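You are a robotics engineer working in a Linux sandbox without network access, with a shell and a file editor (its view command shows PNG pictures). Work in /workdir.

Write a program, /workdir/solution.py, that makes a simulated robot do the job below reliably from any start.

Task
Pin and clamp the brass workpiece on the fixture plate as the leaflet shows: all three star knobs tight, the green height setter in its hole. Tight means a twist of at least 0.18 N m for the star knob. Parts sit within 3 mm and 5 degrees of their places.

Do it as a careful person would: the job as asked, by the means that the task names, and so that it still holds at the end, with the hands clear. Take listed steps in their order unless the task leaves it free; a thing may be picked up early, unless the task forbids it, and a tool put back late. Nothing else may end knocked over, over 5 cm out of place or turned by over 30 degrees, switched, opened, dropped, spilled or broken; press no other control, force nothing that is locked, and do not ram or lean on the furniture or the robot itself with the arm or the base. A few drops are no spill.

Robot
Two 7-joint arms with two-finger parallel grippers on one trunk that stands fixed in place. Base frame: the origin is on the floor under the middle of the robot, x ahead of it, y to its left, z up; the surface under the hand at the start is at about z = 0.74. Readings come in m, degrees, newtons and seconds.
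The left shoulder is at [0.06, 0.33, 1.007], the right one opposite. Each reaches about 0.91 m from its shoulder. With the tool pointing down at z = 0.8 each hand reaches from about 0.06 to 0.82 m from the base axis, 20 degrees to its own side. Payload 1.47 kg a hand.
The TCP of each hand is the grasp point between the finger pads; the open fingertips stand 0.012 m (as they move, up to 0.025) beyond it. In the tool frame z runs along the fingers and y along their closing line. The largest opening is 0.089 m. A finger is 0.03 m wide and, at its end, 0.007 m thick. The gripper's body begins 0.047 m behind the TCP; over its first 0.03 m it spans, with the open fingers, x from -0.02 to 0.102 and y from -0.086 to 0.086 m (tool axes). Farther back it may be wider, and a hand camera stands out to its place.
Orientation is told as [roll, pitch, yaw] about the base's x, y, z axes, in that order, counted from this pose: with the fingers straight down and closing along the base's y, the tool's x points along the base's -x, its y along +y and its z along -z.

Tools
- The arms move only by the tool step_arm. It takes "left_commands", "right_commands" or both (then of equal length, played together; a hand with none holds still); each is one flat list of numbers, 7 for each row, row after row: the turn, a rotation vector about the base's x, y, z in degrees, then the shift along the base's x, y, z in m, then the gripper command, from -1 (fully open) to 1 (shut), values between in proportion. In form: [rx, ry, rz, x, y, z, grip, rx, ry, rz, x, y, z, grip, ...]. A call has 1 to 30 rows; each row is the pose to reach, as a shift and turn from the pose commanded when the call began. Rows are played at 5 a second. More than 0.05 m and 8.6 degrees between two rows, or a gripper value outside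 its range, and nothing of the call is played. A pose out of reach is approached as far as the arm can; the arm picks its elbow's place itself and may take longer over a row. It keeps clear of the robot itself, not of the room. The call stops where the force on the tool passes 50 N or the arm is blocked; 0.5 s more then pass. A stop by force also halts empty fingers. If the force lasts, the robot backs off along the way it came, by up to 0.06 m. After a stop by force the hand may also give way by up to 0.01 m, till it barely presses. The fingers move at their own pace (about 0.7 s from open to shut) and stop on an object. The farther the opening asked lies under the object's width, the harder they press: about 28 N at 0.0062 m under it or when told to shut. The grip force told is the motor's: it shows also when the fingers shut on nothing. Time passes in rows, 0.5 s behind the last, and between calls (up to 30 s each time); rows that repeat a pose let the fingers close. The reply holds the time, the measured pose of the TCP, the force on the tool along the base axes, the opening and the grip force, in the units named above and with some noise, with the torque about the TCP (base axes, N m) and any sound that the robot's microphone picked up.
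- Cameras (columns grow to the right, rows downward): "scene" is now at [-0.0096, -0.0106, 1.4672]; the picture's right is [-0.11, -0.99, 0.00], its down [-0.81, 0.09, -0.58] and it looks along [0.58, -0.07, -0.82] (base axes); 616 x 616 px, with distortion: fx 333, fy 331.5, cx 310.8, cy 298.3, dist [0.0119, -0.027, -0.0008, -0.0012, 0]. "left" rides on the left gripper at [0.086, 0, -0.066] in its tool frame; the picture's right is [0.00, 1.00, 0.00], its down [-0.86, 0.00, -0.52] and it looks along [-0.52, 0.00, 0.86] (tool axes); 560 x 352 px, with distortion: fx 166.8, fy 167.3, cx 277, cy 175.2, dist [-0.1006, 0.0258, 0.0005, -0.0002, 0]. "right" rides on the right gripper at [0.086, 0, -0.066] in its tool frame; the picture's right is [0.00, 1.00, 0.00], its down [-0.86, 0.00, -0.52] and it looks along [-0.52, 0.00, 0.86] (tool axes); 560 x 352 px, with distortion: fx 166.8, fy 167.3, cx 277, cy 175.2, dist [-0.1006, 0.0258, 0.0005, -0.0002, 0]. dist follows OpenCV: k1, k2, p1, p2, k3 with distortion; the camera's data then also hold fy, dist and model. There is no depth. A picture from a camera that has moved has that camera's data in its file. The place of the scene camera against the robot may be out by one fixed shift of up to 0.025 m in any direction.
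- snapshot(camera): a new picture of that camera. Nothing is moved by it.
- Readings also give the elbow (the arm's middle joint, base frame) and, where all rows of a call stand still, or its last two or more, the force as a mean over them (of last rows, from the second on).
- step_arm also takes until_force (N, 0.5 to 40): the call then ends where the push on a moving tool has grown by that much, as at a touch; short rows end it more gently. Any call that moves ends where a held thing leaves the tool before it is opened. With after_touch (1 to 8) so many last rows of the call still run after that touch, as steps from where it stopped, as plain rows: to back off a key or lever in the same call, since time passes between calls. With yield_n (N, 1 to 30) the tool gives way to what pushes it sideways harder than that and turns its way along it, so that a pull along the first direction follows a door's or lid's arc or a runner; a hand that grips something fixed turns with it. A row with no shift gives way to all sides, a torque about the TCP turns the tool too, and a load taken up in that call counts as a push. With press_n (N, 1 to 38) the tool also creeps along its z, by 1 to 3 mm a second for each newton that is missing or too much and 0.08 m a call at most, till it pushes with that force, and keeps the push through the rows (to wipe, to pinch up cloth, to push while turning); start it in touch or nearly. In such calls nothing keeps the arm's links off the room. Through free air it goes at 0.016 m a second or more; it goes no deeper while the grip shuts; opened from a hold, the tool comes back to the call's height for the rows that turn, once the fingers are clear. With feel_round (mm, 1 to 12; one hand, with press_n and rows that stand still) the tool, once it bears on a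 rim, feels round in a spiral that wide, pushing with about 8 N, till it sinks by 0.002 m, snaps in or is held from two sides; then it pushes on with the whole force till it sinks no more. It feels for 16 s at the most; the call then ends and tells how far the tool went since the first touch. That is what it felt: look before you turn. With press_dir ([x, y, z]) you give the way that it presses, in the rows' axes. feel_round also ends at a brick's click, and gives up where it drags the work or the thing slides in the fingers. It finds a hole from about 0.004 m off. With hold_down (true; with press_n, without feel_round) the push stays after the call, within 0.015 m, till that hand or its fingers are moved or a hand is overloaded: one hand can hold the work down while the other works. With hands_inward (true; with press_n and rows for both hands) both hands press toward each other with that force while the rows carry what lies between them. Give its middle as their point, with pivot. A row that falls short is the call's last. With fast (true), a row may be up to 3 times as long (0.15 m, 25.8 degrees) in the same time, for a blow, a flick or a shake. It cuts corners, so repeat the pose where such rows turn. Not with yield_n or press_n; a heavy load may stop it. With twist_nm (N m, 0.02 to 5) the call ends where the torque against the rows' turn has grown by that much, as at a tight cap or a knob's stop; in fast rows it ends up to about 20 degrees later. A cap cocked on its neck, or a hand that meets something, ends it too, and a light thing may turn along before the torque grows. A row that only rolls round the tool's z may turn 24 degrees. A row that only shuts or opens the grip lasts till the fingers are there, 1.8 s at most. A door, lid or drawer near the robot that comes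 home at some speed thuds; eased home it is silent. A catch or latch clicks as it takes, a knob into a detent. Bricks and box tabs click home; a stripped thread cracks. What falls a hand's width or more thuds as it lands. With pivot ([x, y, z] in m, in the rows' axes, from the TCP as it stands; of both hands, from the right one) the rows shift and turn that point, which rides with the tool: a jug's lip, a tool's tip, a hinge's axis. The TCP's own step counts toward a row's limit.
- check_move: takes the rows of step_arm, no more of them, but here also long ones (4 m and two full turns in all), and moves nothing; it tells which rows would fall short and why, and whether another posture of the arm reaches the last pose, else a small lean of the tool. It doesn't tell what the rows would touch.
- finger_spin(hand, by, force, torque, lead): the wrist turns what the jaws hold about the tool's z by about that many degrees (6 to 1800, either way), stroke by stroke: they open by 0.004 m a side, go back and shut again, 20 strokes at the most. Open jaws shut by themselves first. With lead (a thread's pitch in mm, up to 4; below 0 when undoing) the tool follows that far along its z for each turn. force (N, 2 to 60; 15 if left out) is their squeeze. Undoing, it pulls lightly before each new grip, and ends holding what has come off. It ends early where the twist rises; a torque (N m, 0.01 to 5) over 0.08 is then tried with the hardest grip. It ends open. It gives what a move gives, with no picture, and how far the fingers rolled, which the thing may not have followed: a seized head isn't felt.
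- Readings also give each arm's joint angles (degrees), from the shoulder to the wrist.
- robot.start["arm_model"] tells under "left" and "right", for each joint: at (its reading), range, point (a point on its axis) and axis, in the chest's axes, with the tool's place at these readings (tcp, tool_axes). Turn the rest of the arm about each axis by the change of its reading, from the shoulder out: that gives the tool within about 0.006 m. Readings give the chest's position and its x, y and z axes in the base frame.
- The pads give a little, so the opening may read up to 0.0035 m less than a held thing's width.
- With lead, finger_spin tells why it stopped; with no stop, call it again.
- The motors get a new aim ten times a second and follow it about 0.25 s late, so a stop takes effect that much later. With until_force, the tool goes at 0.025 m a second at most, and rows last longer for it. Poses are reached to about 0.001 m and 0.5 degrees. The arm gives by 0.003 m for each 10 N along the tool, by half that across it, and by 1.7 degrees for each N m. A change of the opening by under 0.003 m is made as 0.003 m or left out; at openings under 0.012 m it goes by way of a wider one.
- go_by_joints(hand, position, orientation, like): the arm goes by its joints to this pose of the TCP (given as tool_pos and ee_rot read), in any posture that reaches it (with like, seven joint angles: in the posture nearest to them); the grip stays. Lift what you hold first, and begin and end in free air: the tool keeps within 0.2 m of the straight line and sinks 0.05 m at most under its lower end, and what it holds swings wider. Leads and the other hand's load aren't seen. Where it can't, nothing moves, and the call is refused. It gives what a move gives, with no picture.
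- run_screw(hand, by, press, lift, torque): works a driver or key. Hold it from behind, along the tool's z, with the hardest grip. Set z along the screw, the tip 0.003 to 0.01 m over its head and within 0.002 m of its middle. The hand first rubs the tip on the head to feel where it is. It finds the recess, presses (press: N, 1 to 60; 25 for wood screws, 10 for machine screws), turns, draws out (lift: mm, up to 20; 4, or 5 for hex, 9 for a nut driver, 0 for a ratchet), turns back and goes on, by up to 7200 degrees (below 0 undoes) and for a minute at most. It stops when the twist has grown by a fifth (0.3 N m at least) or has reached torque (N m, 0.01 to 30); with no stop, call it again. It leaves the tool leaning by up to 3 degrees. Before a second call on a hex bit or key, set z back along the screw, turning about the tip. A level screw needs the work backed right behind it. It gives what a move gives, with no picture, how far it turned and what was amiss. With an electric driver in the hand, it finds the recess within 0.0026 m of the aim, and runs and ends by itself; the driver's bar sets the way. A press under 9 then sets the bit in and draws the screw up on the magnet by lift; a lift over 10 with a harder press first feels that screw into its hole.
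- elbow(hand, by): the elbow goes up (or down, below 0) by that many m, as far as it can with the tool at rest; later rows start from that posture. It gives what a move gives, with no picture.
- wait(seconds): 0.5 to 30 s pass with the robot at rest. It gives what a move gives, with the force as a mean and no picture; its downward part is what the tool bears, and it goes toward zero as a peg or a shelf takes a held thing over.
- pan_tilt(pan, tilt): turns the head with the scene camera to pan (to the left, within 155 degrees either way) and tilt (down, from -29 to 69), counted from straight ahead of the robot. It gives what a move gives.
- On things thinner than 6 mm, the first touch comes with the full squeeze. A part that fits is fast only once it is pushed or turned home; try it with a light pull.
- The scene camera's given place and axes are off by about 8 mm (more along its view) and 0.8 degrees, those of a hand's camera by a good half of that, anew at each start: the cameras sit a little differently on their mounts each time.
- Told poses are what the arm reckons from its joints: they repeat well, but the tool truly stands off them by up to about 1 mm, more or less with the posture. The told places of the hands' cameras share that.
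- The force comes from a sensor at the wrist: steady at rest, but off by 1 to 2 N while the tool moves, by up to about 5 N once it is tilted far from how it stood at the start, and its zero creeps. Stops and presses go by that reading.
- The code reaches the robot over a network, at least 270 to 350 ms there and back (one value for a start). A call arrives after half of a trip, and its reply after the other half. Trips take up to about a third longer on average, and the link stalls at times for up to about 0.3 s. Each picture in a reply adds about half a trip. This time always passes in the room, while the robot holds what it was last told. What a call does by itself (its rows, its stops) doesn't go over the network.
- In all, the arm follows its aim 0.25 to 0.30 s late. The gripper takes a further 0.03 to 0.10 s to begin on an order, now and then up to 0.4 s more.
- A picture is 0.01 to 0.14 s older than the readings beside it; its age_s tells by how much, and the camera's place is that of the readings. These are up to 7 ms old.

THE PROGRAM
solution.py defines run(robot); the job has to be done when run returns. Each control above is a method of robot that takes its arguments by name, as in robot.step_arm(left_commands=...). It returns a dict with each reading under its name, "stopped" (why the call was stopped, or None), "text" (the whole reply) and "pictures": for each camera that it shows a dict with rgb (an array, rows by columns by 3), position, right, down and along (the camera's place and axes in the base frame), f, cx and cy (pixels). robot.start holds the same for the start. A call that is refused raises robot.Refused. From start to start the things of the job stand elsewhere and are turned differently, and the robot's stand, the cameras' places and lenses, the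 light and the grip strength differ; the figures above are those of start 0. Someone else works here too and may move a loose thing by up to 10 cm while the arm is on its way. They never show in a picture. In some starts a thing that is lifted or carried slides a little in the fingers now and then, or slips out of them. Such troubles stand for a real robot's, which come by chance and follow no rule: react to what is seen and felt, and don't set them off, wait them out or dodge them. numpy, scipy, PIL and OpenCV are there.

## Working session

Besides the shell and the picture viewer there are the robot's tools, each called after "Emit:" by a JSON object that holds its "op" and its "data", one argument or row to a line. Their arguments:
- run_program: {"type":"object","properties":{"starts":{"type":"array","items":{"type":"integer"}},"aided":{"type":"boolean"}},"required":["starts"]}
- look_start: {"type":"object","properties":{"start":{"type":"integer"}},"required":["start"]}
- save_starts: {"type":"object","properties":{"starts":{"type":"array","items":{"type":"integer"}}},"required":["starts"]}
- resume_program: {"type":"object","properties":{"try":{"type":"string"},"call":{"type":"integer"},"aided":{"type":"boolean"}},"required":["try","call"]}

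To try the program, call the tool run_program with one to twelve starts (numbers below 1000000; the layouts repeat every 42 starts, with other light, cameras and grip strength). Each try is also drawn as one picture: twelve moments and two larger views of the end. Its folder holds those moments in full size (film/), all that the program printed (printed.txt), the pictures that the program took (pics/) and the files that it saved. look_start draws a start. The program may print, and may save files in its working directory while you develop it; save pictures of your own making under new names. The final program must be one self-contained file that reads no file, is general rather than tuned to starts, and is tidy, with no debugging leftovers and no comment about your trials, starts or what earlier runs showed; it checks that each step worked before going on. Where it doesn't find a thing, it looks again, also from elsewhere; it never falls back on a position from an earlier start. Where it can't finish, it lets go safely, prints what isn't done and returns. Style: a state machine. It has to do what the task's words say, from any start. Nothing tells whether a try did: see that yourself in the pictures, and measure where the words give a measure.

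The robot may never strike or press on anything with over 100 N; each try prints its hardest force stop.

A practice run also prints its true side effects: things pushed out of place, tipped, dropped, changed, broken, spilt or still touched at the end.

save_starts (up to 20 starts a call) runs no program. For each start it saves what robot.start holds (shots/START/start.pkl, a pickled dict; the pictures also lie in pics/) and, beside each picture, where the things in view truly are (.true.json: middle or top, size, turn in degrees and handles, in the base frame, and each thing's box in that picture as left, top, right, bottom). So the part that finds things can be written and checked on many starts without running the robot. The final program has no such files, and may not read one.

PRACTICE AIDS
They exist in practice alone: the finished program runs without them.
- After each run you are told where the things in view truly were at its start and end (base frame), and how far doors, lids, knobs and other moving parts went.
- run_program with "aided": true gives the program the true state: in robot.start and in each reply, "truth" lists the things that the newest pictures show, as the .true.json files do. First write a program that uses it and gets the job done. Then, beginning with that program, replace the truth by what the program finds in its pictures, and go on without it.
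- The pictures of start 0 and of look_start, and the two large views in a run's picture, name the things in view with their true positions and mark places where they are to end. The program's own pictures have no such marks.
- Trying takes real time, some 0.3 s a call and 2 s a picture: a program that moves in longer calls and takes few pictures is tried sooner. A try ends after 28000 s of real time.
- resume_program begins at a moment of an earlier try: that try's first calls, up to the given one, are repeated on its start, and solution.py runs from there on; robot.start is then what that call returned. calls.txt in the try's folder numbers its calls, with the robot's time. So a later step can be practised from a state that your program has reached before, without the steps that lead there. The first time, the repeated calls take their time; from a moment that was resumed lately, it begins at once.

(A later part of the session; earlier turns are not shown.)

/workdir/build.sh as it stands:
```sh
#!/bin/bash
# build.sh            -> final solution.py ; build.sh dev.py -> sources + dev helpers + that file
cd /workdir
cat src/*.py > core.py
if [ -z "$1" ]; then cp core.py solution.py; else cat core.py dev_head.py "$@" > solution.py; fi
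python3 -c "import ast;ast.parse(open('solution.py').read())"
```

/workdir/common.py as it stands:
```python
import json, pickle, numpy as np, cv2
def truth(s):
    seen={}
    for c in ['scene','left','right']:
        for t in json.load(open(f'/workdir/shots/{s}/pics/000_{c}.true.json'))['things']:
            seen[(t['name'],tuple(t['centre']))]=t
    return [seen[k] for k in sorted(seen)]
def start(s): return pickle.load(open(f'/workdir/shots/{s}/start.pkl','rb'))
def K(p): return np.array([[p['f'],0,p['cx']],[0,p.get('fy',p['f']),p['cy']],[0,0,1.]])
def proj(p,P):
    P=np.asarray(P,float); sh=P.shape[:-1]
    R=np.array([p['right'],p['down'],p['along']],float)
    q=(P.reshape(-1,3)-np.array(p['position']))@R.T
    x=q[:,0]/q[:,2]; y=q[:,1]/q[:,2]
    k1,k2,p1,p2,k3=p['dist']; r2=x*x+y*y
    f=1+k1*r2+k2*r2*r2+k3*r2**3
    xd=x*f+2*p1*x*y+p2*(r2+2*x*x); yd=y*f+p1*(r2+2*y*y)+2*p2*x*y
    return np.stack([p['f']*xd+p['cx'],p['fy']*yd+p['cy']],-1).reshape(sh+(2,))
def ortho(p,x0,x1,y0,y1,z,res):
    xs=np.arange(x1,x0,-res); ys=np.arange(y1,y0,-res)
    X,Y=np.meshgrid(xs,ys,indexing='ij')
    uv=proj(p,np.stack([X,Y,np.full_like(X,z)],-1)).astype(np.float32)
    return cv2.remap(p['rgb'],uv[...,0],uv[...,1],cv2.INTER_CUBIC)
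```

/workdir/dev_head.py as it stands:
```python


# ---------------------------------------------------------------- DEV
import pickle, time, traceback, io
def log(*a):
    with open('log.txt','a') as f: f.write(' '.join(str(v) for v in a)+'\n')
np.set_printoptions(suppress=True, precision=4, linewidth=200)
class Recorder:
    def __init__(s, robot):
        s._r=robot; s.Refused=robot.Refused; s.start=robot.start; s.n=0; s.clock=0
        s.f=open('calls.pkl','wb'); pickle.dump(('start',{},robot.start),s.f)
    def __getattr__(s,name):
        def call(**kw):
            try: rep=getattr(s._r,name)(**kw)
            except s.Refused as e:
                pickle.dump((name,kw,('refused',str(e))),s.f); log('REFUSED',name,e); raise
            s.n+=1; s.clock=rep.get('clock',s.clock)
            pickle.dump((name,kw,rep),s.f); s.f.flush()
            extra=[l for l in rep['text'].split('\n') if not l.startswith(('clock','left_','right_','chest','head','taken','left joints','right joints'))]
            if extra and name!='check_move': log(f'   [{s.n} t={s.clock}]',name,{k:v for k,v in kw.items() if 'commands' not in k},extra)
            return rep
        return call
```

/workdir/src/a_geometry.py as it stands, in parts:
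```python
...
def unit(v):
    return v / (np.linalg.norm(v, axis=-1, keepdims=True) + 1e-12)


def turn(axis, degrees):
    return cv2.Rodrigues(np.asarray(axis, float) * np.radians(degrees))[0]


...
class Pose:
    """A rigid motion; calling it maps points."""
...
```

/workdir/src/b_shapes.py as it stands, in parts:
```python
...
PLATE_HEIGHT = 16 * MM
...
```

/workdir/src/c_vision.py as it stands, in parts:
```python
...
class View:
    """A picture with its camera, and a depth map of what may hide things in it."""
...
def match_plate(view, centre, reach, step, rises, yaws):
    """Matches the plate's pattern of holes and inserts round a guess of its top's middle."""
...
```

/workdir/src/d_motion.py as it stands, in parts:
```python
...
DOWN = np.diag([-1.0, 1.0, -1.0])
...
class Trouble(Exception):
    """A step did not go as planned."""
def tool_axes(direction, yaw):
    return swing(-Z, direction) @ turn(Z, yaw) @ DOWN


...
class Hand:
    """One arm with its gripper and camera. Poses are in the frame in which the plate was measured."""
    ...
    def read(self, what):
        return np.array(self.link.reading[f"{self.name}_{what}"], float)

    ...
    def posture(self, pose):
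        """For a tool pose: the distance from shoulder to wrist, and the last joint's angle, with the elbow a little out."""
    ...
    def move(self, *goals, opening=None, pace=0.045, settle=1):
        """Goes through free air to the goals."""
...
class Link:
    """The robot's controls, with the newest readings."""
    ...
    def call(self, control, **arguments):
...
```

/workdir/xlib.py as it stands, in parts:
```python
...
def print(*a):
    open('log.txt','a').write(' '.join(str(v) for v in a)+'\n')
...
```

```bash
cd /workdir && python3 -c "
from common import *
for t in truth(0): print(t)
s=start(0)
print(s.keys())
print(s['text'])
print(s['arm_model']['left'])
"
```

```text
{'name': 'black heel post', 'centre': [0.47, 0.137, 0.761], 'size': [0.018, 0.018, 0.042], 'yaw': 174.0, 'tilt': 0, 'foot_top_z': [0.74, 0.782], 'box': [375, 129, 388, 139]}
{'name': 'black heel post', 'centre': [0.629, 0.079, 0.761], 'size': [0.018, 0.018, 0.042], 'yaw': 83.0, 'tilt': 0, 'foot_top_z': [0.74, 0.782], 'box': [338, 185, 347, 196]}
{'name': 'black heel post', 'centre': [0.652, 0.257, 0.749], 'size': [0.018, 0.018, 0.042], 'yaw': 91.0, 'tilt': 90, 'foot_top_z': [0.736, 0.761], 'box': [393, 188, 402, 202]}
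{'name': 'brass workpiece', 'centre': [0.386, 0.086, 0.745], 'size': [0.1, 0.056, 0.01], 'yaw': -96.0, 'tilt': 0, 'foot_top_z': [0.74, 0.75], 'box': [338, 72, 395, 110]}
{'name': 'brown spoil board', 'centre': [0.392, -0.371, 0.746], 'size': [0.1, 0.056, 0.012], 'yaw': 100.0, 'tilt': 0, 'foot_top_z': [0.74, 0.752], 'box': [119, 74, 178, 114]}
{'name': 'dowel pin', 'centre': [0.673, 0.012, 0.758], 'size': [0.012, 0.012, 0.036], 'yaw': -13.0, 'tilt': 0, 'foot_top_z': [0.74, 0.776]}
{'name': 'dowel pin', 'centre': [0.674, 0.127, 0.758], 'size': [0.012, 0.012, 0.036], 'yaw': 140.0, 'tilt': 0, 'foot_top_z': [0.74, 0.776]}
{'name': 'green height setter', 'centre': [0.594, 0.143, 0.753], 'size': [0.026, 0.026, 0.031], 'yaw': -159.0, 'tilt': 90, 'foot_top_z': [0.74, 0.766], 'box': [360, 174, 374, 184]}
{'name': 'knob holder', 'centre': [0.583, -0.26, 0.759], 'size': [0.156, 0.046, 0.038], 'yaw': -90.0, 'tilt': 0, 'foot_top_z': [0.74, 0.778], 'box': [178, 164, 246, 188]}
{'name': 'pin holder', 'centre': [0.563, 0.235, 0.748], 'size': [0.15, 0.096, 0.016], 'yaw': -90.0, 'tilt': 0, 'foot_top_z': [0.74, 0.756], 'box': [371, 150, 439, 185]}
{'name': 'red strap clamp', 'centre': [0.391, 0.205, 0.745], 'size': [0.071, 0.022, 0.01], 'yaw': 163.0, 'tilt': 0, 'foot_top_z': [0.74, 0.75], 'box': [401, 78, 435, 115]}
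{'name': 'red strap clamp', 'centre': [0.418, 0.279, 0.745], 'size': [0.071, 0.022, 0.01], 'yaw': -161.0, 'tilt': 0, 'foot_top_z': [0.74, 0.75], 'box': [433, 94, 452, 128]}
{'name': 'red strap clamp', 'centre': [0.794, 0.227, 0.745], 'size': [0.071, 0.022, 0.01], 'yaw': 59.0, 'tilt': 0, 'foot_top_z': [0.74, 0.75], 'box': [366, 221, 382, 233]}
{'name': 'star knob', 'centre': [0.39, -0.052, 0.754], 'size': [0.033, 0.028, 0.064], 'yaw': 91.0, 'tilt': 90, 'foot_top_z': [0.74, 0.768], 'box': [292, 73, 308, 110]}
{'name': 'star knob', 'centre': [0.415, -0.251, 0.754], 'size': [0.033, 0.028, 0.064], 'yaw': -159.0, 'tilt': 90, 'foot_top_z': [0.74, 0.768], 'box': [190, 91, 221, 112]}
{'name': 'star knob', 'centre': [0.665, -0.176, 0.754], 'size': [0.033, 0.028, 0.064], 'yaw': 23.0, 'tilt': 90, 'foot_top_z': [0.74, 0.768], 'box': [236, 195, 259, 208]}
dict_keys(['stopped', 'text', 'clock', 'left_tool_pos', 'left_ee_rot', 'left_force', 'left_moment', 'left_width', 'left_finger_force', 'left_joint angles', 'left_elbow', 'right_tool_pos', 'right_ee_rot', 'right_force', 'right_moment', 'right_width', 'right_finger_force', 'right_joint angles', 'right_elbow', 'chest position', 'chest axes', 'head pan, tilt', 'pictures', 'arm_model'])
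clock: 0.0
left_tool_pos: [0.4013, 0.2305, 1.0813]
left_ee_rot: [0.0, -0.1, 0.0]
left_force: [0.0, 0.0, 0.0]
left_moment: [0.0, 0.0, 0.0]
left_width: 0.0888
left_finger_force: 0.0
left_joint angles: [83.6, -41.0, -46.1, 119.6, -28.3, 91.2, -135.2]
left_elbow: [0.0791, 0.498, 1.252]
right_tool_pos: [0.4526, -0.0979, 1.0391]
right_ee_rot: [0.0, 0.0, 0.0]
right_force: [0.0, 0.0, 0.0]
right_moment: [0.0, 0.0, 0.0]
right_width: 0.0888
right_finger_force: 0.0
right_joint angles: [30.5, -4.5, 0.1, 110.1, 0.0, 74.5, -149.4]
right_elbow: [0.085, -0.3149, 1.303]
chest position: [0.0001, 0.0001, 1.007]
chest axes: [[1.0, 0.0, 0.0], [0.0, 1.0, 0.0], [0.0, 0.0, 1.0]]
head pan, tilt: [-6.6, 54.6]
{'at': [83.59, -40.99, -46.11, 119.59, -28.29, 91.25, -135.2], 'range': [[-175.0, 175.0], [-116.0, 118.0], [-175.0, 175.0], [-3.0, 181.0], [-175.0, 175.0], [-95.0, 178.0], [-175.0, 175.0]], 'point': [[0.06, 0.33, 0.0], [0.06, 0.33, 0.0], [0.0385, 0.521, 0.2212], [0.0792, 0.4979, 0.245], [0.347, 0.2838, 0.3211], [0.347, 0.2838, 0.3211], [0.4011, 0.2303, 0.2242]], 'axis': [[0.0, 0.0, -1.0], [0.9937, 0.1116, 0.0], [0.0732, -0.6518, -0.7548], [0.6283, 0.6179, -0.4727], [-0.7097, 0.7042, -0.0227], [0.7043, 0.7099, 0.0013], [-0.0015, -0.0003, 1.0]], 'slides': [False, False, False, False, False, False, False], 'tcp': [0.4013, 0.2304, 0.0744], 'tool_axes': [[-1.0, -0.0004, -0.0015], [-0.0004, 1.0, 0.0003], [0.0015, 0.0003, -1.0]]}
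```

```bash
cd /workdir && python3 -c "
import cv2,numpy as np,glob
fs=sorted(glob.glob('runs/005_start0/pics/*.png'))
print(fs)
ims=[cv2.imread('runs/005_start0/pics/'+n) for n in ['009_right.png','018_right.png','024_right.png','030_right.png','043_left.png','045_left.png']]
cv2.imwrite('v/a.png',cv2.resize(np.vstack([np.hstack(ims[i:i+2]) for i in (0,2,4)]),None,fx=1.4,fy=1.4,interpolation=cv2.INTER_CUBIC))
"
```

```text
['runs/005_start0/pics/000_left.png', 'runs/005_start0/pics/000_right.png', 'runs/005_start0/pics/000_scene.png', 'runs/005_start0/pics/004_scene.png', 'runs/005_start0/pics/006_right.png', 'runs/005_start0/pics/009_right.png', 'runs/005_start0/pics/012_right.png', 'runs/005_start0/pics/015_right.png', 'runs/005_start0/pics/018_right.png', 'runs/005_start0/pics/021_right.png', 'runs/005_start0/pics/024_right.png', 'runs/005_start0/pics/027_right.png', 'runs/005_start0/pics/030_right.png', 'runs/005_start0/pics/033_right.png', 'runs/005_start0/pics/038_left.png', 'runs/005_start0/pics/043_left.png', 'runs/005_start0/pics/045_left.png', 'runs/005_start0/pics/049_left.png']
```

View /workdir/v/a.png

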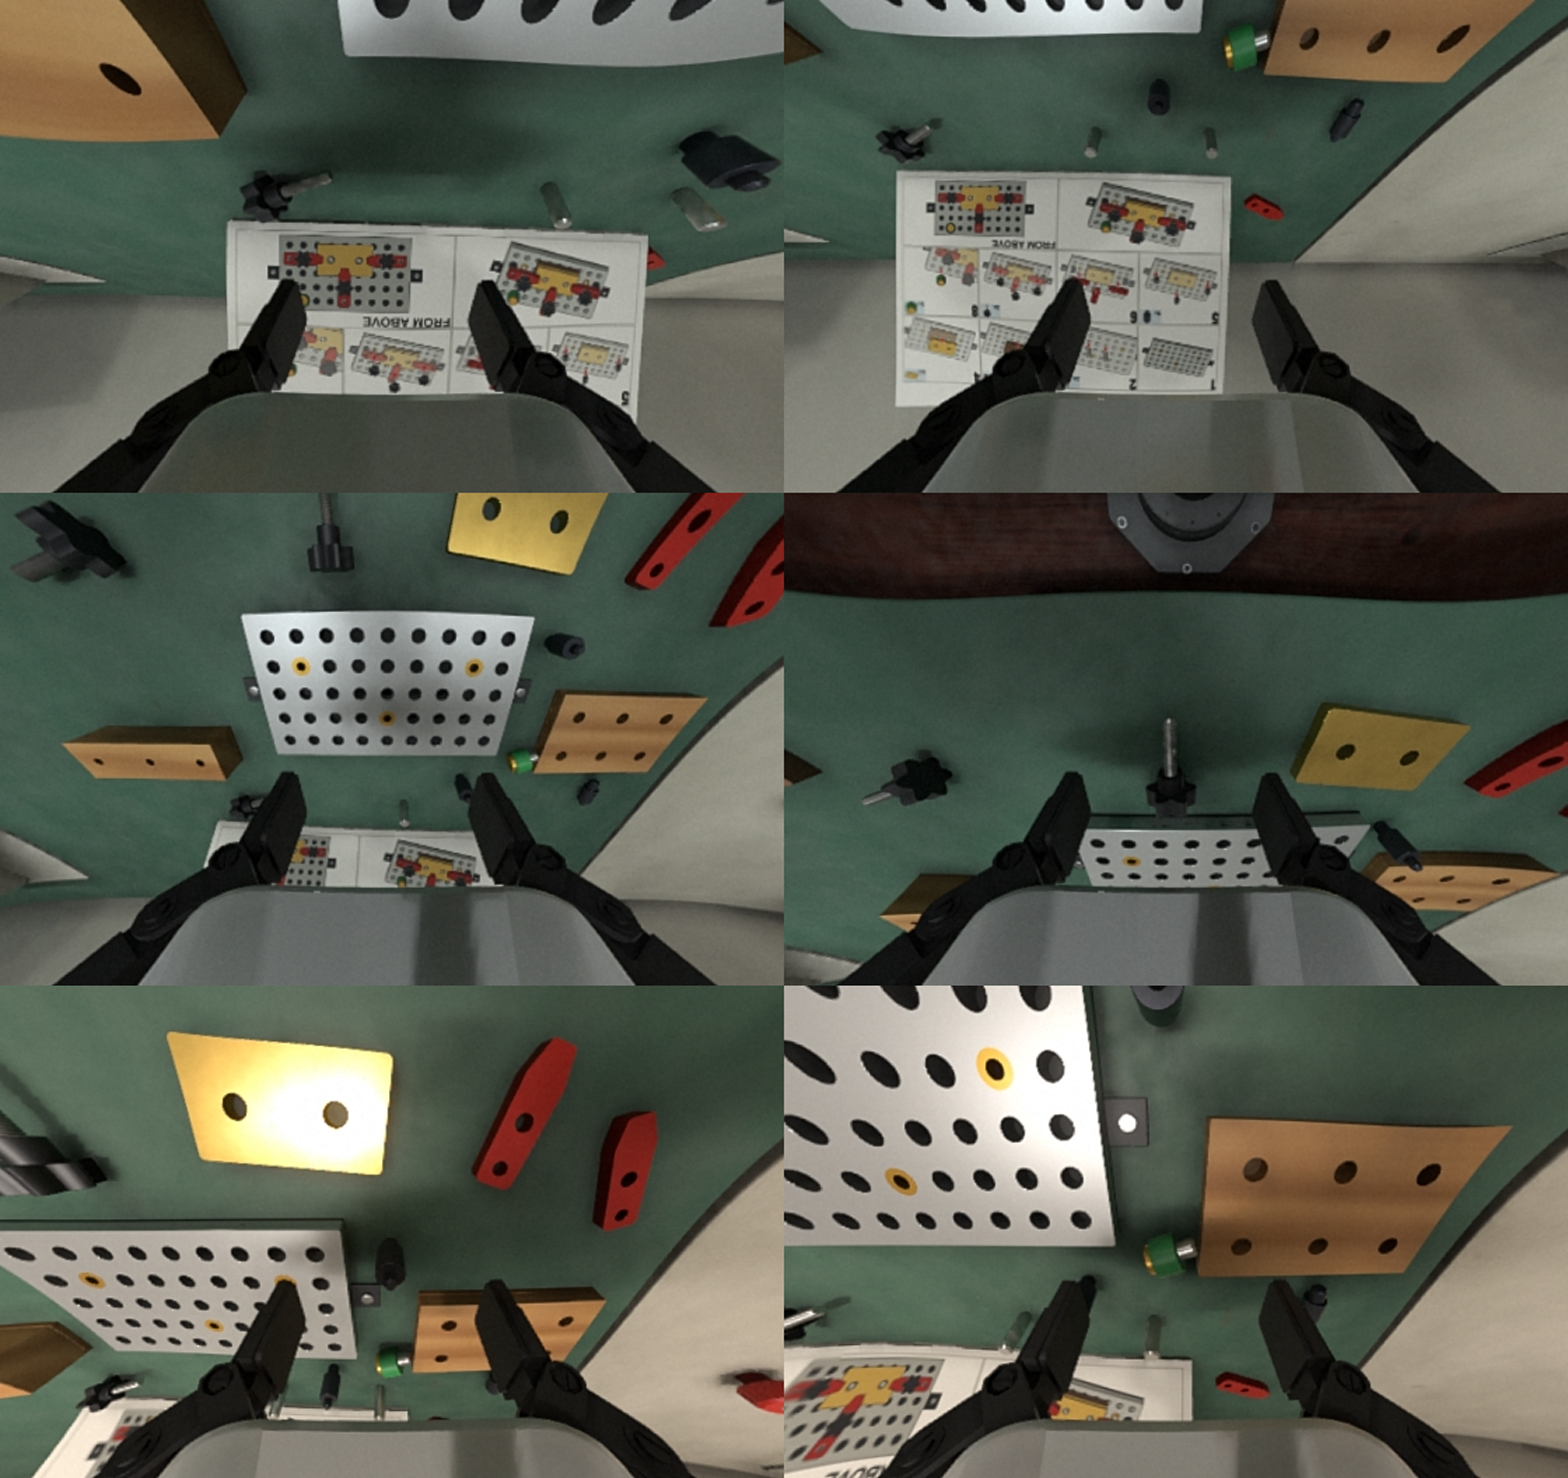

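```bash
cd /workdir && mkdir -p dev && cat > dev/data1.py <<'EOF'

def within_reach(hand, point, offset, direction, yaw):
    """tool pose with `point` at tool-frame `offset`, leaning outward as far as the reach needs"""
    outward = unit((point - hand.shoulder) * [1, 1, 0])
    for lean in range(0, 61, 5):
        axes = tool_axes(turn(np.cross(outward, Z), lean) @ direction, yaw)
        pose = Pose(point - axes @ offset, axes)
        if hand.posture(pose)[0] < 0.625:
            return pose
    raise Trouble('reach')

def run(robot):
    robot = Recorder(robot)
    link = Link(robot)
    H = [Hand(link, n) for n in ('left', 'right')]
    def park(h): h.move(Pose([0.30, 0.46 * h.side, 1.02], DOWN), pace=0.08)
    def snap(cam): return link.call('snapshot', camera=cam)['pictures'][cam]
    try:
        for h in sorted(H, key=lambda h: -h.side * h.pose.p[1]): park(h)
        link.call('pan_tilt', pan=0, tilt=52)
        sc, plate = match_plate(View(snap('scene')), np.array([0.58, 0, 0.756]), np.array([.25, .35]), 0.002, [0], [-4, 0, 4])
        top = plate.p + PLATE_HEIGHT * Z
        log(sc, top)
        for h in H:
            s = h.side
            outward = unit((top - h.shoulder) * [1, 1, 0])
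            across = np.cross(outward, Z)
            for dx, dy, yaw in [(-0.13, 0.33, 0), (0.04, 0.33, 0), (0.04, 0.12, 0), (-0.13, 0.12, 0)]:
                p = within_reach(h, top + [dx, s * dy, 0.16], np.zeros(3), -Z, s * yaw)
                h.move(p, pace=0.08); snap(h.name); log('survey', h.pose.p - p.p, h.posture(p), h.read('joint angles'))
            for yaw, axis, lean in [(0, across, 0), (45, across, 28), (90, outward, 22), (135, outward, -22), (180, across, 0)]:
                p = within_reach(h, top, np.array([0.035, 0, 0.125]), turn(axis, lean) @ -Z, s * yaw)
                h.move(p, pace=0.08); snap(h.name); log('cal', h.pose.p - p.p, h.posture(p), h.read('joint angles'))
            for dx, dy, yaw in [(-0.02, 0.27, 180), (0.0, 0.25, 90)]:
                p = within_reach(h, top + [dx, s * dy, 0.16], np.zeros(3), -Z, s * yaw)
                h.move(p, pace=0.08); snap(h.name); log('survey', h.pose.p - p.p, h.posture(p), h.read('joint angles'))
            park(h)
    except Exception:
        log(traceback.format_exc()); print('ERR')
    print('t', robot.clock)
EOF
./build.sh dev/data1.py
```

```text
(no output)
```

Emit:
{"op": "run_program", "data": {
  "starts": [0,3,8,12,14,16,17,20,21,38,40,4],
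  "aided": true
}}

```text
start 0: the program ran to its end; ended at 68 s after 53 calls; force stops 0; side effects: none; picture: runs/009_start0/film.png
truly, at the start (base frame, m): dowel pin middle [0.674, 0.127, 0.758], turned 140.0 degrees; dowel pin middle [0.673, 0.012, 0.758], turned -13.0 degrees; brown spoil board middle [0.392, -0.371, 0.746], turned 100.0 degrees; brass workpiece middle [0.386, 0.086, 0.745], turned -96.0 degrees; black heel post middle [0.652, 0.257, 0.749], turned 91.0 degrees; red strap clamp middle [0.794, 0.227, 0.745], turned 59.0 degrees; black heel post middle [0.47, 0.137, 0.761], turned 174.0 degrees; red strap clamp middle [0.391, 0.205, 0.745], turned 163.0 degrees; black heel post middle [0.629, 0.079, 0.761], turned 83.0 degrees; red strap clamp middle [0.418, 0.279, 0.745], turned -161.0 degrees; green height setter middle [0.594, 0.143, 0.753], turned -159.0 degrees; star knob middle [0.415, -0.251, 0.754], turned -159.0 degrees; star knob middle [0.39, -0.052, 0.754], turned 91.0 degrees; star knob middle [0.665, -0.176, 0.754], turned 23.0 degrees; knob holder middle [0.583, -0.26, 0.759], turned -90.0 degrees; pin holder middle [0.563, 0.235, 0.748], turned -90.0 degrees
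truly, at the end (base frame, m): dowel pin middle [0.674, 0.127, 0.758], turned 140.0 degrees; dowel pin middle [0.673, 0.012, 0.758], turned -13.0 degrees; brown spoil board middle [0.392, -0.371, 0.746], turned 100.0 degrees; brass workpiece middle [0.386, 0.086, 0.745], turned -96.0 degrees; black heel post middle [0.652, 0.257, 0.749], turned 91.0 degrees; red strap clamp middle [0.794, 0.227, 0.745], turned 59.0 degrees; black heel post middle [0.47, 0.137, 0.761], turned 174.0 degrees; red strap clamp middle [0.391, 0.205, 0.745], turned 163.0 degrees; black heel post middle [0.629, 0.079, 0.761], turned 83.0 degrees; red strap clamp middle [0.418, 0.279, 0.745], turned -161.0 degrees; green height setter middle [0.594, 0.143, 0.753], turned -159.0 degrees; star knob middle [0.415, -0.251, 0.754], turned -159.0 degrees; star knob middle [0.39, -0.052, 0.754], turned 91.0 degrees; star knob middle [0.665, -0.176, 0.754], turned 23.0 degrees; tallest rib middle [0.39, -0.506, 0.807], turned -90.0 degrees; shortest rib middle [0.39, -0.578, 0.78], turned -90.0 degrees
t 67.4

start 3: the program ran to its end; ended at 78 s after 56 calls; force stops 0; side effects: none; picture: runs/009_start3/film.png
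truly, at the start (base frame, m): dowel pin middle [0.747, 0.158, 0.758], turned -108.0 degrees; dowel pin middle [0.804, 0.196, 0.758], turned 52.0 degrees; brown spoil board middle [0.553, -0.314, 0.746], turned -22.0 degrees; brass workpiece middle [0.472, -0.101, 0.745], turned 35.0 degrees; black heel post middle [0.735, -0.006, 0.761], turned 154.0 degrees; red strap clamp middle [0.487, 0.151, 0.745], turned -111.0 degrees; black heel post middle [0.482, -0.01, 0.761], turned -113.0 degrees; red strap clamp middle [0.424, 0.039, 0.745], turned -72.0 degrees; black heel post middle [0.725, -0.101, 0.761], turned 136.0 degrees; red strap clamp middle [0.477, 0.238, 0.745], turned -35.0 degrees; green height setter middle [0.551, 0.102, 0.755], turned 142.0 degrees; star knob middle [0.758, -0.456, 0.754], turned -61.0 degrees; star knob middle [0.484, -0.432, 0.754], turned -177.0 degrees; star knob middle [0.623, -0.465, 0.754], turned -52.0 degrees; knob holder middle [0.683, -0.36, 0.759], turned -90.0 degrees; tallest rib middle [0.49, -0.606, 0.807], turned -90.0 degrees
truly, at the end (base frame, m): dowel pin middle [0.747, 0.158, 0.758], turned -108.0 degrees; dowel pin middle [0.804, 0.196, 0.758], turned 52.0 degrees; brown spoil board middle [0.553, -0.314, 0.746], turned -22.0 degrees; brass workpiece middle [0.472, -0.101, 0.745], turned 35.0 degrees; black heel post middle [0.735, -0.006, 0.761], turned 154.0 degrees; red strap clamp middle [0.487, 0.151, 0.745], turned -111.0 degrees; black heel post middle [0.482, -0.01, 0.761], turned -113.0 degrees; red strap clamp middle [0.424, 0.039, 0.745], turned -72.0 degrees; black heel post middle [0.725, -0.101, 0.761], turned 136.0 degrees; red strap clamp middle [0.477, 0.238, 0.745], turned -35.0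 degrees; green height setter middle [0.551, 0.102, 0.755], turned 142.0 degrees; star knob middle [0.758, -0.456, 0.754], turned -61.0 degrees; star knob middle [0.484, -0.432, 0.754], turned -177.0 degrees; star knob middle [0.623, -0.465, 0.754], turned -52.0 degrees; tallest rib middle [0.49, -0.606, 0.807], turned -90.0 degrees; tail bone middle [0.49, -0.642, 0.765], turned -90.0 degrees
t 77.3

start 8: the program ran to its end; ended at 74 s after 54 calls; force stops 0; side effects: none; picture: runs/009_start8/film.png
truly, at the start (base frame, m): dowel pin middle [0.743, 0.223, 0.758], turned -178.0 degrees; dowel pin middle [0.742, -0.029, 0.758], turned 152.0 degrees; brown spoil board middle [0.51, -0.172, 0.746], turned 142.0 degrees; brass workpiece middle [0.503, -0.315, 0.745], turned 47.0 degrees; black heel post middle [0.597, 0.389, 0.761], turned 136.0 degrees; red strap clamp middle [0.526, 0.274, 0.745], turned -117.0 degrees; black heel post middle [0.698, 0.054, 0.761], turned -55.0 degrees; red strap clamp middle [0.462, 0.363, 0.745], turned -156.0 degrees; black heel post middle [0.536, 0.179, 0.761], turned 70.0 degrees; red strap clamp middle [0.717, 0.149, 0.745], turned 81.0 degrees; green height setter middle [0.503, -0.023, 0.755], turned 54.0 degrees; star knob middle [0.634, -0.089, 0.761], turned -83.0 degrees; star knob middle [0.839, -0.131, 0.754], turned -42.0 degrees; star knob middle [0.532, -0.02, 0.772], turned 39.0 degrees; knob holder middle [0.683, -0.21, 0.759], turned -90.0 degrees; tallest rib middle [0.49, -0.456, 0.807], turned -90.0 degrees
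truly, at the end (base frame, m): dowel pin middle [0.743, 0.223, 0.758], turned -178.0 degrees; dowel pin middle [0.742, -0.029, 0.758], turned 152.0 degrees; brown spoil board middle [0.51, -0.172, 0.746], turned 142.0 degrees; brass workpiece middle [0.503, -0.315, 0.745], turned 47.0 degrees; black heel post middle [0.597, 0.389, 0.761], turned 136.0 degrees; red strap clamp middle [0.526, 0.274, 0.745], turned -117.0 degrees; black heel post middle [0.698, 0.054, 0.761], turned -55.0 degrees; red strap clamp middle [0.462, 0.363, 0.745], turned -156.0 degrees; black heel post middle [0.536, 0.179, 0.761], turned 70.0 degrees; red strap clamp middle [0.717, 0.149, 0.745], turned 81.0 degrees; green height setter middle [0.503, -0.023, 0.755], turned 54.0 degrees; star knob middle [0.634, -0.089, 0.761], turned -83.0 degrees; star knob middle [0.839, -0.131, 0.754], turned -42.0 degrees; star knob middle [0.532, -0.02, 0.772], turned 39.0 degrees; tallest rib middle [0.49, -0.456, 0.807], turned -90.0 degrees; shortest rib middle [0.49, -0.528, 0.78], turned -90.0 degrees
t 74.1

start 12: the program ran to its end; ended at 66 s after 53 calls; force stops 0; side effects: none; picture: runs/009_start12/film.png
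truly, at the start (base frame, m): dowel pin middle [0.351, 0.185, 0.758], turned -153.0 degrees; dowel pin middle [0.478, 0.047, 0.758], turned 109.0 degrees; brown spoil board middle [0.38, -0.481, 0.746], turned -17.0 degrees; brass workpiece middle [0.373, -0.089, 0.745], turned -15.0 degrees; black heel post middle [0.735, 0.118, 0.761], turned 121.0 degrees; red strap clamp middle [0.407, 0.039, 0.745], turned -24.0 degrees; black heel post middle [0.631, -0.075, 0.761], turned 73.0 degrees; red strap clamp middle [0.401, 0.118, 0.745], turned -108.0 degrees; black heel post middle [0.543, -0.035, 0.766], turned 101.0 degrees; red strap clamp middle [0.467, 0.148, 0.745], turned 107.0 degrees; green height setter middle [0.621, -0.119, 0.755], turned -22.0 degrees; star knob middle [0.509, -0.391, 0.754], turned 9.0 degrees; star knob middle [0.629, -0.267, 0.754], turned -133.0 degrees; star knob middle [0.395, -0.198, 0.754], turned 153.0 degrees; pin holder middle [0.563, 0.135, 0.748], turned -90.0 degrees; knob holder middle [0.583, -0.36, 0.759], turned -90.0 degrees
truly, at the end (base frame, m): dowel pin middle [0.351, 0.185, 0.758], turned -153.0 degrees; dowel pin middle [0.478, 0.047, 0.758], turned 109.0 degrees; brown spoil board middle [0.38, -0.481, 0.746], turned -17.0 degrees; brass workpiece middle [0.373, -0.089, 0.745], turned -15.0 degrees; black heel post middle [0.735, 0.118, 0.761], turned 121.0 degrees; red strap clamp middle [0.407, 0.039, 0.745], turned -24.0 degrees; black heel post middle [0.631, -0.075, 0.761], turned 73.0 degrees; red strap clamp middle [0.401, 0.118, 0.745], turned -108.0 degrees; black heel post middle [0.543, -0.035, 0.766], turned 101.0 degrees; red strap clamp middle [0.467, 0.148, 0.745], turned 107.0 degrees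; green height setter middle [0.621, -0.119, 0.755], turned -22.0 degrees; star knob middle [0.509, -0.391, 0.754], turned 9.0 degrees; star knob middle [0.629, -0.267, 0.754], turned -133.0 degrees; star knob middle [0.395, -0.198, 0.754], turned 153.0 degrees; tallest rib middle [0.39, -0.606, 0.807], turned -90.0 degrees; tail bone middle [0.39, -0.642, 0.765], turned -90.0 degrees
t 65.7

start 14: the program ran to its end; ended at 68 s after 53 calls; force stops 0; side effects: none; picture: runs/009_start14/film.png
truly, at the start (base frame, m): dowel pin middle [0.385, 0.142, 0.758], turned 8.0 degrees; dowel pin middle [0.371, 0.284, 0.758], turned -43.0 degrees; brown spoil board middle [0.386, -0.028, 0.746], turned -95.0 degrees; brass workpiece middle [0.472, -0.256, 0.745], turned 132.0 degrees; black heel post middle [0.39, 0.331, 0.761], turned -53.0 degrees; red strap clamp middle [0.7, 0.258, 0.745], turned 152.0 degrees; black heel post middle [0.654, -0.096, 0.761], turned -37.0 degrees; red strap clamp middle [0.424, 0.177, 0.745], turned -90.0 degrees; black heel post middle [0.613, -0.004, 0.761], turned -100.0 degrees; red strap clamp middle [0.46, 0.267, 0.745], turned 80.0 degrees; green height setter middle [0.599, 0.113, 0.755], turned 119.0 degrees; star knob middle [0.589, -0.098, 0.759], turned 145.0 degrees; star knob middle [0.723, -0.178, 0.769], turned 97.0 degrees; star knob middle [0.68, -0.315, 0.754], turned -70.0 degrees; knob holder middle [0.588, -0.247, 0.759], turned -81.0 degrees; tallest rib middle [0.39, -0.506, 0.807], turned -90.0 degrees
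truly, at the end (base frame, m): dowel pin middle [0.385, 0.142, 0.758], turned 8.0 degrees; dowel pin middle [0.371, 0.284, 0.758], turned -43.0 degrees; brown spoil board middle [0.386, -0.028, 0.746], turned -95.0 degrees; brass workpiece middle [0.472, -0.256, 0.745], turned 132.0 degrees; black heel post middle [0.39, 0.331, 0.761], turned -53.0 degrees; red strap clamp middle [0.7, 0.258, 0.745], turned 152.0 degrees; black heel post middle [0.654, -0.096, 0.761], turned -37.0 degrees; red strap clamp middle [0.424, 0.177, 0.745], turned -90.0 degrees; black heel post middle [0.613, -0.004, 0.761], turned -100.0 degrees; red strap clamp middle [0.46, 0.267, 0.745], turned 80.0 degrees; green height setter middle [0.599, 0.113, 0.755], turned 119.0 degrees; star knob middle [0.589, -0.098, 0.759], turned 145.0 degrees; star knob middle [0.723, -0.178, 0.769], turned 97.0 degrees; star knob middle [0.68, -0.315, 0.754], turned -70.0 degrees; tallest rib middle [0.39, -0.506, 0.807], turned -90.0 degrees; shortest rib middle [0.39, -0.578, 0.78], turned -90.0 degrees
t 68.0

start 16: the program ran to its end; ended at 18 s after 14 calls; force stops 0; side effects: none; picture: runs/009_start16/film.png
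truly, at the start (base frame, m): dowel pin middle [0.679, 0.23, 0.746], turned 90.0 degrees; dowel pin middle [0.498, 0.191, 0.758], turned 55.0 degrees; brown spoil board middle [0.43, -0.363, 0.746], turned -64.0 degrees; brass workpiece middle [0.411, -0.227, 0.745], turned 101.0 degrees; black heel post middle [0.684, 0.042, 0.761], turned -133.0 degrees; red strap clamp middle [0.444, -0.065, 0.745], turned 73.0 degrees; black heel post middle [0.777, 0.283, 0.761], turned -161.0 degrees; red strap clamp middle [0.409, 0.261, 0.745], turned -30.0 degrees; black heel post middle [0.408, 0.005, 0.761], turned 148.0 degrees; red strap clamp middle [0.434, 0.121, 0.745], turned -138.0 degrees; green height setter middle [0.464, -0.132, 0.755], turned -83.0 degrees; star knob middle [0.738, -0.271, 0.754], turned -73.0 degrees; star knob middle [0.659, -0.049, 0.754], turned -168.0 degrees; star knob middle [0.555, -0.456, 0.754], turned 163.0 degrees; pin holder middle [0.594, 0.201, 0.748], turned -91.0 degrees; knob holder middle [0.633, -0.31, 0.759], turned -90.0 degrees
truly, at the end (base frame, m): dowel pin middle [0.679, 0.23, 0.746], turned 90.0 degrees; dowel pin middle [0.498, 0.191, 0.758], turned 55.0 degrees; brown spoil board middle [0.43, -0.363, 0.746], turned -64.0 degrees; brass workpiece middle [0.411, -0.227, 0.745], turned 101.0 degrees; black heel post middle [0.684, 0.042, 0.761], turned -133.0 degrees; red strap clamp middle [0.444, -0.065, 0.745], turned 73.0 degrees; black heel post middle [0.777, 0.283, 0.761], turned -161.0 degrees; red strap clamp middle [0.409, 0.261, 0.745], turned -30.0 degrees; black heel post middle [0.408, 0.005, 0.761], turned 148.0 degrees; red strap clamp middle [0.434, 0.121, 0.745], turned -138.0 degrees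; green height setter middle [0.464, -0.132, 0.755], turned -83.0 degrees; star knob middle [0.738, -0.271, 0.754], turned -73.0 degrees; star knob middle [0.659, -0.049, 0.754], turned -168.0 degrees; star knob middle [0.555, -0.456, 0.754], turned 163.0 degrees; clamping leaflet middle [0.839, 0.008, 0.873], turned -93.0 degrees; pin holder middle [0.594, 0.201, 0.748], turned -91.0 degrees
ERR
t 18.0

start 17: the program ran to its end; ended at 14 s after 10 calls; force stops 0; side effects: none; picture: runs/009_start17/film.png
truly, at the start (base frame, m): dowel pin middle [0.623, 0.202, 0.758], turned 112.0 degrees; dowel pin middle [0.513, 0.222, 0.758], turned 48.0 degrees; brown spoil board middle [0.523, -0.079, 0.746], turned 165.0 degrees; brass workpiece middle [0.581, -0.382, 0.745], turned 121.0 degrees; black heel post middle [0.75, -0.027, 0.761], turned 156.0 degrees; red strap clamp middle [0.501, 0.052, 0.745], turned -105.0 degrees; black heel post middle [0.734, 0.017, 0.761], turned -134.0 degrees; red strap clamp middle [0.553, 0.073, 0.745], turned -102.0 degrees; black heel post middle [0.572, 0.157, 0.761], turned 145.0 degrees; red strap clamp middle [0.619, 0.119, 0.745], turned -79.0 degrees; green height setter middle [0.558, 0.206, 0.755], turned 130.0 degrees; star knob middle [0.631, 0.024, 0.758], turned 173.0 degrees; star knob middle [0.596, -0.226, 0.758], turned -21.0 degrees; star knob middle [0.598, -0.495, 0.754], turned 81.0 degrees; knob holder middle [0.733, -0.36, 0.759], turned -90.0 degrees; tallest rib middle [0.54, -0.606, 0.807], turned -90.0 degrees
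truly, at the end (base frame, m): dowel pin middle [0.623, 0.202, 0.758], turned 112.0 degrees; dowel pin middle [0.513, 0.222, 0.758], turned 48.0 degrees; brown spoil board middle [0.523, -0.079, 0.746], turned 165.0 degrees; brass workpiece middle [0.581, -0.382, 0.745], turned 121.0 degrees; black heel post middle [0.75, -0.027, 0.761], turned 156.0 degrees; red strap clamp middle [0.501, 0.052, 0.745], turned -105.0 degrees; black heel post middle [0.734, 0.017, 0.761], turned -134.0 degrees; red strap clamp middle [0.553, 0.073, 0.745], turned -102.0 degrees; black heel post middle [0.572, 0.157, 0.761], turned 145.0 degrees; red strap clamp middle [0.619, 0.119, 0.745], turned -79.0 degrees; green height setter middle [0.558, 0.206, 0.755], turned 130.0 degrees; star knob middle [0.631, 0.024, 0.758], turned 173.0 degrees; star knob middle [0.596, -0.226, 0.758], turned -21.0 degrees; star knob middle [0.598, -0.495, 0.754], turned 81.0 degrees; pin holder middle [0.713, 0.135, 0.748], turned -90.0 degrees; clamping leaflet middle [0.889, -0.204, 0.873], turned -91.0 degrees
ERR
t 13.8

start 20: the program ran to its end; ended at 69 s after 53 calls; force stops 0; side effects: none; picture: runs/009_start20/film.png
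truly, at the start (base frame, m): dowel pin middle [0.716, 0.008, 0.758], turned 4.0 degrees; dowel pin middle [0.5, -0.126, 0.758], turned 49.0 degrees; brown spoil board middle [0.464, -0.371, 0.746], turned 69.0 degrees; brass workpiece middle [0.473, -0.231, 0.745], turned 55.0 degrees; black heel post middle [0.509, -0.082, 0.749], turned 91.0 degrees; red strap clamp middle [0.463, -0.019, 0.745], turned 166.0 degrees; black heel post middle [0.754, -0.072, 0.761], turned -163.0 degrees; red strap clamp middle [0.535, 0.255, 0.745], turned -24.0 degrees; black heel post middle [0.465, 0.115, 0.761], turned -108.0 degrees; red strap clamp middle [0.531, 0.137, 0.745], turned 64.0 degrees; green height setter middle [0.503, 0.049, 0.755], turned 155.0 degrees; star knob middle [0.73, -0.261, 0.754], turned -153.0 degrees; star knob middle [0.635, -0.237, 0.759], turned -20.0 degrees; star knob middle [0.59, -0.46, 0.754], turned -57.0 degrees; knob holder middle [0.683, -0.36, 0.759], turned -90.0 degrees; pin holder middle [0.663, 0.135, 0.748], turned -90.0 degrees
truly, at the end (base frame, m): dowel pin middle [0.716, 0.008, 0.758], turned 4.0 degrees; dowel pin middle [0.5, -0.126, 0.758], turned 49.0 degrees; brown spoil board middle [0.464, -0.371, 0.746], turned 69.0 degrees; brass workpiece middle [0.473, -0.231, 0.745], turned 55.0 degrees; black heel post middle [0.509, -0.082, 0.749], turned 91.0 degrees; red strap clamp middle [0.463, -0.019, 0.745], turned 166.0 degrees; black heel post middle [0.754, -0.072, 0.761], turned -163.0 degrees; red strap clamp middle [0.535, 0.255, 0.745], turned -24.0 degrees; black heel post middle [0.465, 0.115, 0.761], turned -108.0 degrees; red strap clamp middle [0.531, 0.137, 0.745], turned 64.0 degrees; green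 height setter middle [0.503, 0.049, 0.755], turned 155.0 degrees; star knob middle [0.73, -0.261, 0.754], turned -153.0 degrees; star knob middle [0.635, -0.237, 0.759], turned -20.0 degrees; star knob middle [0.59, -0.46, 0.754], turned -57.0 degrees; tallest rib middle [0.49, -0.606, 0.807], turned -90.0 degrees; tail bone middle [0.49, -0.642, 0.765], turned -90.0 degrees
t 68.8

start 21: the program ran to its end; ended at 60 s after 44 calls; force stops 0; side effects: none; picture: runs/009_start21/film.png
truly, at the start (base frame, m): dowel pin middle [0.389, 0.239, 0.758], turned -88.0 degrees; dowel pin middle [0.413, 0.145, 0.758], turned -15.0 degrees; brown spoil board middle [0.548, -0.154, 0.746], turned -175.0 degrees; brass workpiece middle [0.414, -0.138, 0.745], turned -112.0 degrees; black heel post middle [0.526, 0.218, 0.761], turned 114.0 degrees; red strap clamp middle [0.402, 0.083, 0.745], turned -42.0 degrees; black heel post middle [0.446, -0.022, 0.761], turned 99.0 degrees; red strap clamp middle [0.836, 0.289, 0.745], turned 168.0 degrees; black heel post middle [0.504, 0.281, 0.761], turned -52.0 degrees; red strap clamp middle [0.554, 0.406, 0.745], turned -153.0 degrees; green height setter middle [0.445, 0.209, 0.755], turned -33.0 degrees; star knob middle [0.723, -0.119, 0.754], turned -19.0 degrees; star knob middle [0.414, -0.259, 0.754], turned 163.0 degrees; star knob middle [0.518, -0.345, 0.754], turned -20.0 degrees; pin holder middle [0.613, 0.285, 0.748], turned -90.0 degrees; knob holder middle [0.663, -0.138, 0.759], turned -108.0 degrees
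truly, at the end (base frame, m): dowel pin middle [0.389, 0.239, 0.758], turned -88.0 degrees; dowel pin middle [0.413, 0.145, 0.758], turned -15.0 degrees; brown spoil board middle [0.548, -0.154, 0.746], turned -175.0 degrees; brass workpiece middle [0.414, -0.138, 0.745], turned -112.0 degrees; black heel post middle [0.526, 0.218, 0.761], turned 114.0 degrees; red strap clamp middle [0.402, 0.083, 0.745], turned -42.0 degrees; black heel post middle [0.446, -0.022, 0.761], turned 99.0 degrees; red strap clamp middle [0.836, 0.289, 0.745], turned 168.0 degrees; black heel post middle [0.504, 0.281, 0.761], turned -52.0 degrees; red strap clamp middle [0.554, 0.406, 0.745], turned -153.0 degrees; green height setter middle [0.445, 0.209, 0.755], turned -33.0 degrees; star knob middle [0.723, -0.119, 0.754], turned -19.0 degrees; star knob middle [0.414, -0.259, 0.754], turned 163.0 degrees; star knob middle [0.518, -0.345, 0.754], turned -20.0 degrees; knob holder middle [0.663, -0.138, 0.759], turned -108.0 degrees; pin holder middle [0.613, 0.285, 0.748], turned -90.0 degrees
ERR
t 60.1

start 38: the program ran to its end; ended at 53 s after 41 calls; force stops 0; side effects: none; picture: runs/009_start38/film.png
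truly, at the start (base frame, m): dowel pin middle [0.517, 0.371, 0.758], turned -151.0 degrees; dowel pin middle [0.553, 0.36, 0.758], turned -141.0 degrees; brown spoil board middle [0.498, -0.278, 0.746], turned -44.0 degrees; brass workpiece middle [0.49, -0.14, 0.745], turned -172.0 degrees; black heel post middle [0.448, 0.073, 0.761], turned -179.0 degrees; red strap clamp middle [0.732, 0.116, 0.745], turned 117.0 degrees; black heel post middle [0.541, 0.262, 0.761], turned -21.0 degrees; red strap clamp middle [0.441, 0.007, 0.745], turned 127.0 degrees; black heel post middle [0.501, -0.055, 0.761], turned 99.0 degrees; red strap clamp middle [0.506, 0.174, 0.745], turned -108.0 degrees; green height setter middle [0.743, 0.273, 0.755], turned -147.0 degrees; star knob middle [0.606, 0.021, 0.766], turned 151.0 degrees; star knob middle [0.585, -0.257, 0.75], turned 13.0 degrees; star knob middle [0.731, -0.004, 0.754], turned -177.0 degrees; knob holder middle [0.627, -0.232, 0.759], turned -77.0 degrees; tallest rib middle [0.49, -0.456, 0.807], turned -90.0 degrees
truly, at the end (base frame, m): dowel pin middle [0.517, 0.371, 0.758], turned -151.0 degrees; dowel pin middle [0.553, 0.36, 0.758], turned -141.0 degrees; brown spoil board middle [0.498, -0.278, 0.746], turned -44.0 degrees; brass workpiece middle [0.49, -0.14, 0.745], turned -172.0 degrees; black heel post middle [0.448, 0.073, 0.761], turned -179.0 degrees; red strap clamp middle [0.732, 0.116, 0.745], turned 117.0 degrees; black heel post middle [0.541, 0.262, 0.761], turned -21.0 degrees; red strap clamp middle [0.441, 0.007, 0.745], turned 127.0 degrees; black heel post middle [0.501, -0.055, 0.761], turned 99.0 degrees; red strap clamp middle [0.506, 0.174, 0.745], turned -108.0 degrees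; green height setter middle [0.743, 0.273, 0.755], turned -147.0 degrees; star knob middle [0.606, 0.021, 0.766], turned 151.0 degrees; star knob middle [0.585, -0.257, 0.75], turned 13.0 degrees; star knob middle [0.731, -0.004, 0.754], turned -177.0 degrees; pin holder middle [0.663, 0.285, 0.748], turned -90.0 degrees; knob holder middle [0.627, -0.232, 0.759], turned -77.0 degrees
ERR
t 52.6

start 40: the program ran to its end; ended at 24 s after 19 calls; force stops 0; side effects: none; picture: runs/009_start40/film.png
truly, at the start (base frame, m): dowel pin middle [0.583, 0.228, 0.758], turned -128.0 degrees; dowel pin middle [0.778, 0.118, 0.758], turned -4.0 degrees; brown spoil board middle [0.617, -0.252, 0.746], turned 172.0 degrees; brass workpiece middle [0.526, -0.16, 0.745], turned 162.0 degrees; black heel post middle [0.777, 0.064, 0.761], turned -137.0 degrees; red strap clamp middle [0.558, 0.122, 0.745], turned -139.0 degrees; black heel post middle [0.553, 0.278, 0.761], turned -98.0 degrees; red strap clamp middle [0.5, 0.016, 0.745], turned 59.0 degrees; black heel post middle [0.912, 0.168, 0.761], turned 70.0 degrees; red strap clamp middle [0.518, 0.213, 0.745], turned -15.0 degrees; green height setter middle [0.493, 0.159, 0.755], turned 80.0 degrees; star knob middle [0.86, -0.356, 0.754], turned 4.0 degrees; star knob middle [0.487, -0.264, 0.754], turned 40.0 degrees; star knob middle [0.6, -0.363, 0.754], turned -100.0 degrees; pin holder middle [0.713, 0.235, 0.748], turned -90.0 degrees
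truly, at the end (base frame, m): dowel pin middle [0.583, 0.228, 0.758], turned -128.0 degrees; dowel pin middle [0.778, 0.118, 0.758], turned -4.0 degrees; brown spoil board middle [0.617, -0.252, 0.746], turned 172.0 degrees; brass workpiece middle [0.526, -0.16, 0.745], turned 162.0 degrees; black heel post middle [0.777, 0.064, 0.761], turned -137.0 degrees; red strap clamp middle [0.558, 0.122, 0.745], turned -139.0 degrees; black heel post middle [0.553, 0.278, 0.761], turned -98.0 degrees; red strap clamp middle [0.5, 0.016, 0.745], turned 59.0 degrees; black heel post middle [0.912, 0.168, 0.761], turned 70.0 degrees; red strap clamp middle [0.518, 0.213, 0.745], turned -15.0 degrees; green height setter middle [0.493, 0.159, 0.755], turned 80.0 degrees; star knob middle [0.86, -0.356, 0.754], turned 4.0 degrees; star knob middle [0.487, -0.264, 0.754], turned 40.0 degrees; star knob middle [0.6, -0.363, 0.754], turned -100.0 degrees; pin holder middle [0.713, 0.235, 0.748], turned -90.0 degrees; knob holder middle [0.733, -0.26, 0.759], turned -90.0 degrees
ERR
t 24.1

start 4: the program ran to its end; ended at 19 s after 14 calls; force stops 0; side effects: none; picture: runs/009_start4/film.png
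truly, at the start (base frame, m): dowel pin middle [0.559, 0.082, 0.758], turned -142.0 degrees; dowel pin middle [0.747, 0.193, 0.758], turned -5.0 degrees; brown spoil board middle [0.492, -0.31, 0.746], turned -165.0 degrees; brass workpiece middle [0.581, -0.42, 0.745], turned 147.0 degrees; black heel post middle [0.521, 0.165, 0.761], turned -72.0 degrees; red strap clamp middle [0.46, 0.126, 0.745], turned -115.0 degrees; black heel post middle [0.513, 0.231, 0.761], turned -85.0 degrees; red strap clamp middle [0.527, 0.276, 0.745], turned 176.0 degrees; black heel post middle [0.41, -0.063, 0.761], turned 146.0 degrees; red strap clamp middle [0.744, -0.059, 0.745], turned 176.0 degrees; green height setter middle [0.465, 0.047, 0.755], turned -45.0 degrees; star knob middle [0.746, -0.179, 0.754], turned 139.0 degrees; star knob middle [0.531, -0.073, 0.75], turned 2.0 degrees; star knob middle [0.547, -0.156, 0.759], turned -145.0 degrees; pin holder middle [0.663, 0.185, 0.748], turned -90.0 degrees; knob holder middle [0.683, -0.31, 0.759], turned -90.0 degrees
truly, at the end (base frame, m): dowel pin middle [0.559, 0.082, 0.758], turned -142.0 degrees; dowel pin middle [0.747, 0.193, 0.758], turned -5.0 degrees; brown spoil board middle [0.492, -0.31, 0.746], turned -165.0 degrees; brass workpiece middle [0.581, -0.42, 0.745], turned 147.0 degrees; black heel post middle [0.521, 0.165, 0.761], turned -72.0 degrees; red strap clamp middle [0.46, 0.126, 0.745], turned -115.0 degrees; black heel post middle [0.513, 0.231, 0.761], turned -85.0 degrees; red strap clamp middle [0.527, 0.276, 0.745], turned 176.0 degrees; black heel post middle [0.41, -0.063, 0.761], turned 146.0 degrees; red strap clamp middle [0.744, -0.059, 0.745], turned 176.0 degrees;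 green height setter middle [0.465, 0.047, 0.755], turned -45.0 degrees; star knob middle [0.746, -0.179, 0.754], turned 139.0 degrees; star knob middle [0.531, -0.073, 0.75], turned 2.0 degrees; star knob middle [0.547, -0.156, 0.759], turned -145.0 degrees; pin holder middle [0.663, 0.185, 0.748], turned -90.0 degrees; tallest rib middle [0.49, -0.556, 0.807], turned -90.0 degrees
ERR
t 18.6
```

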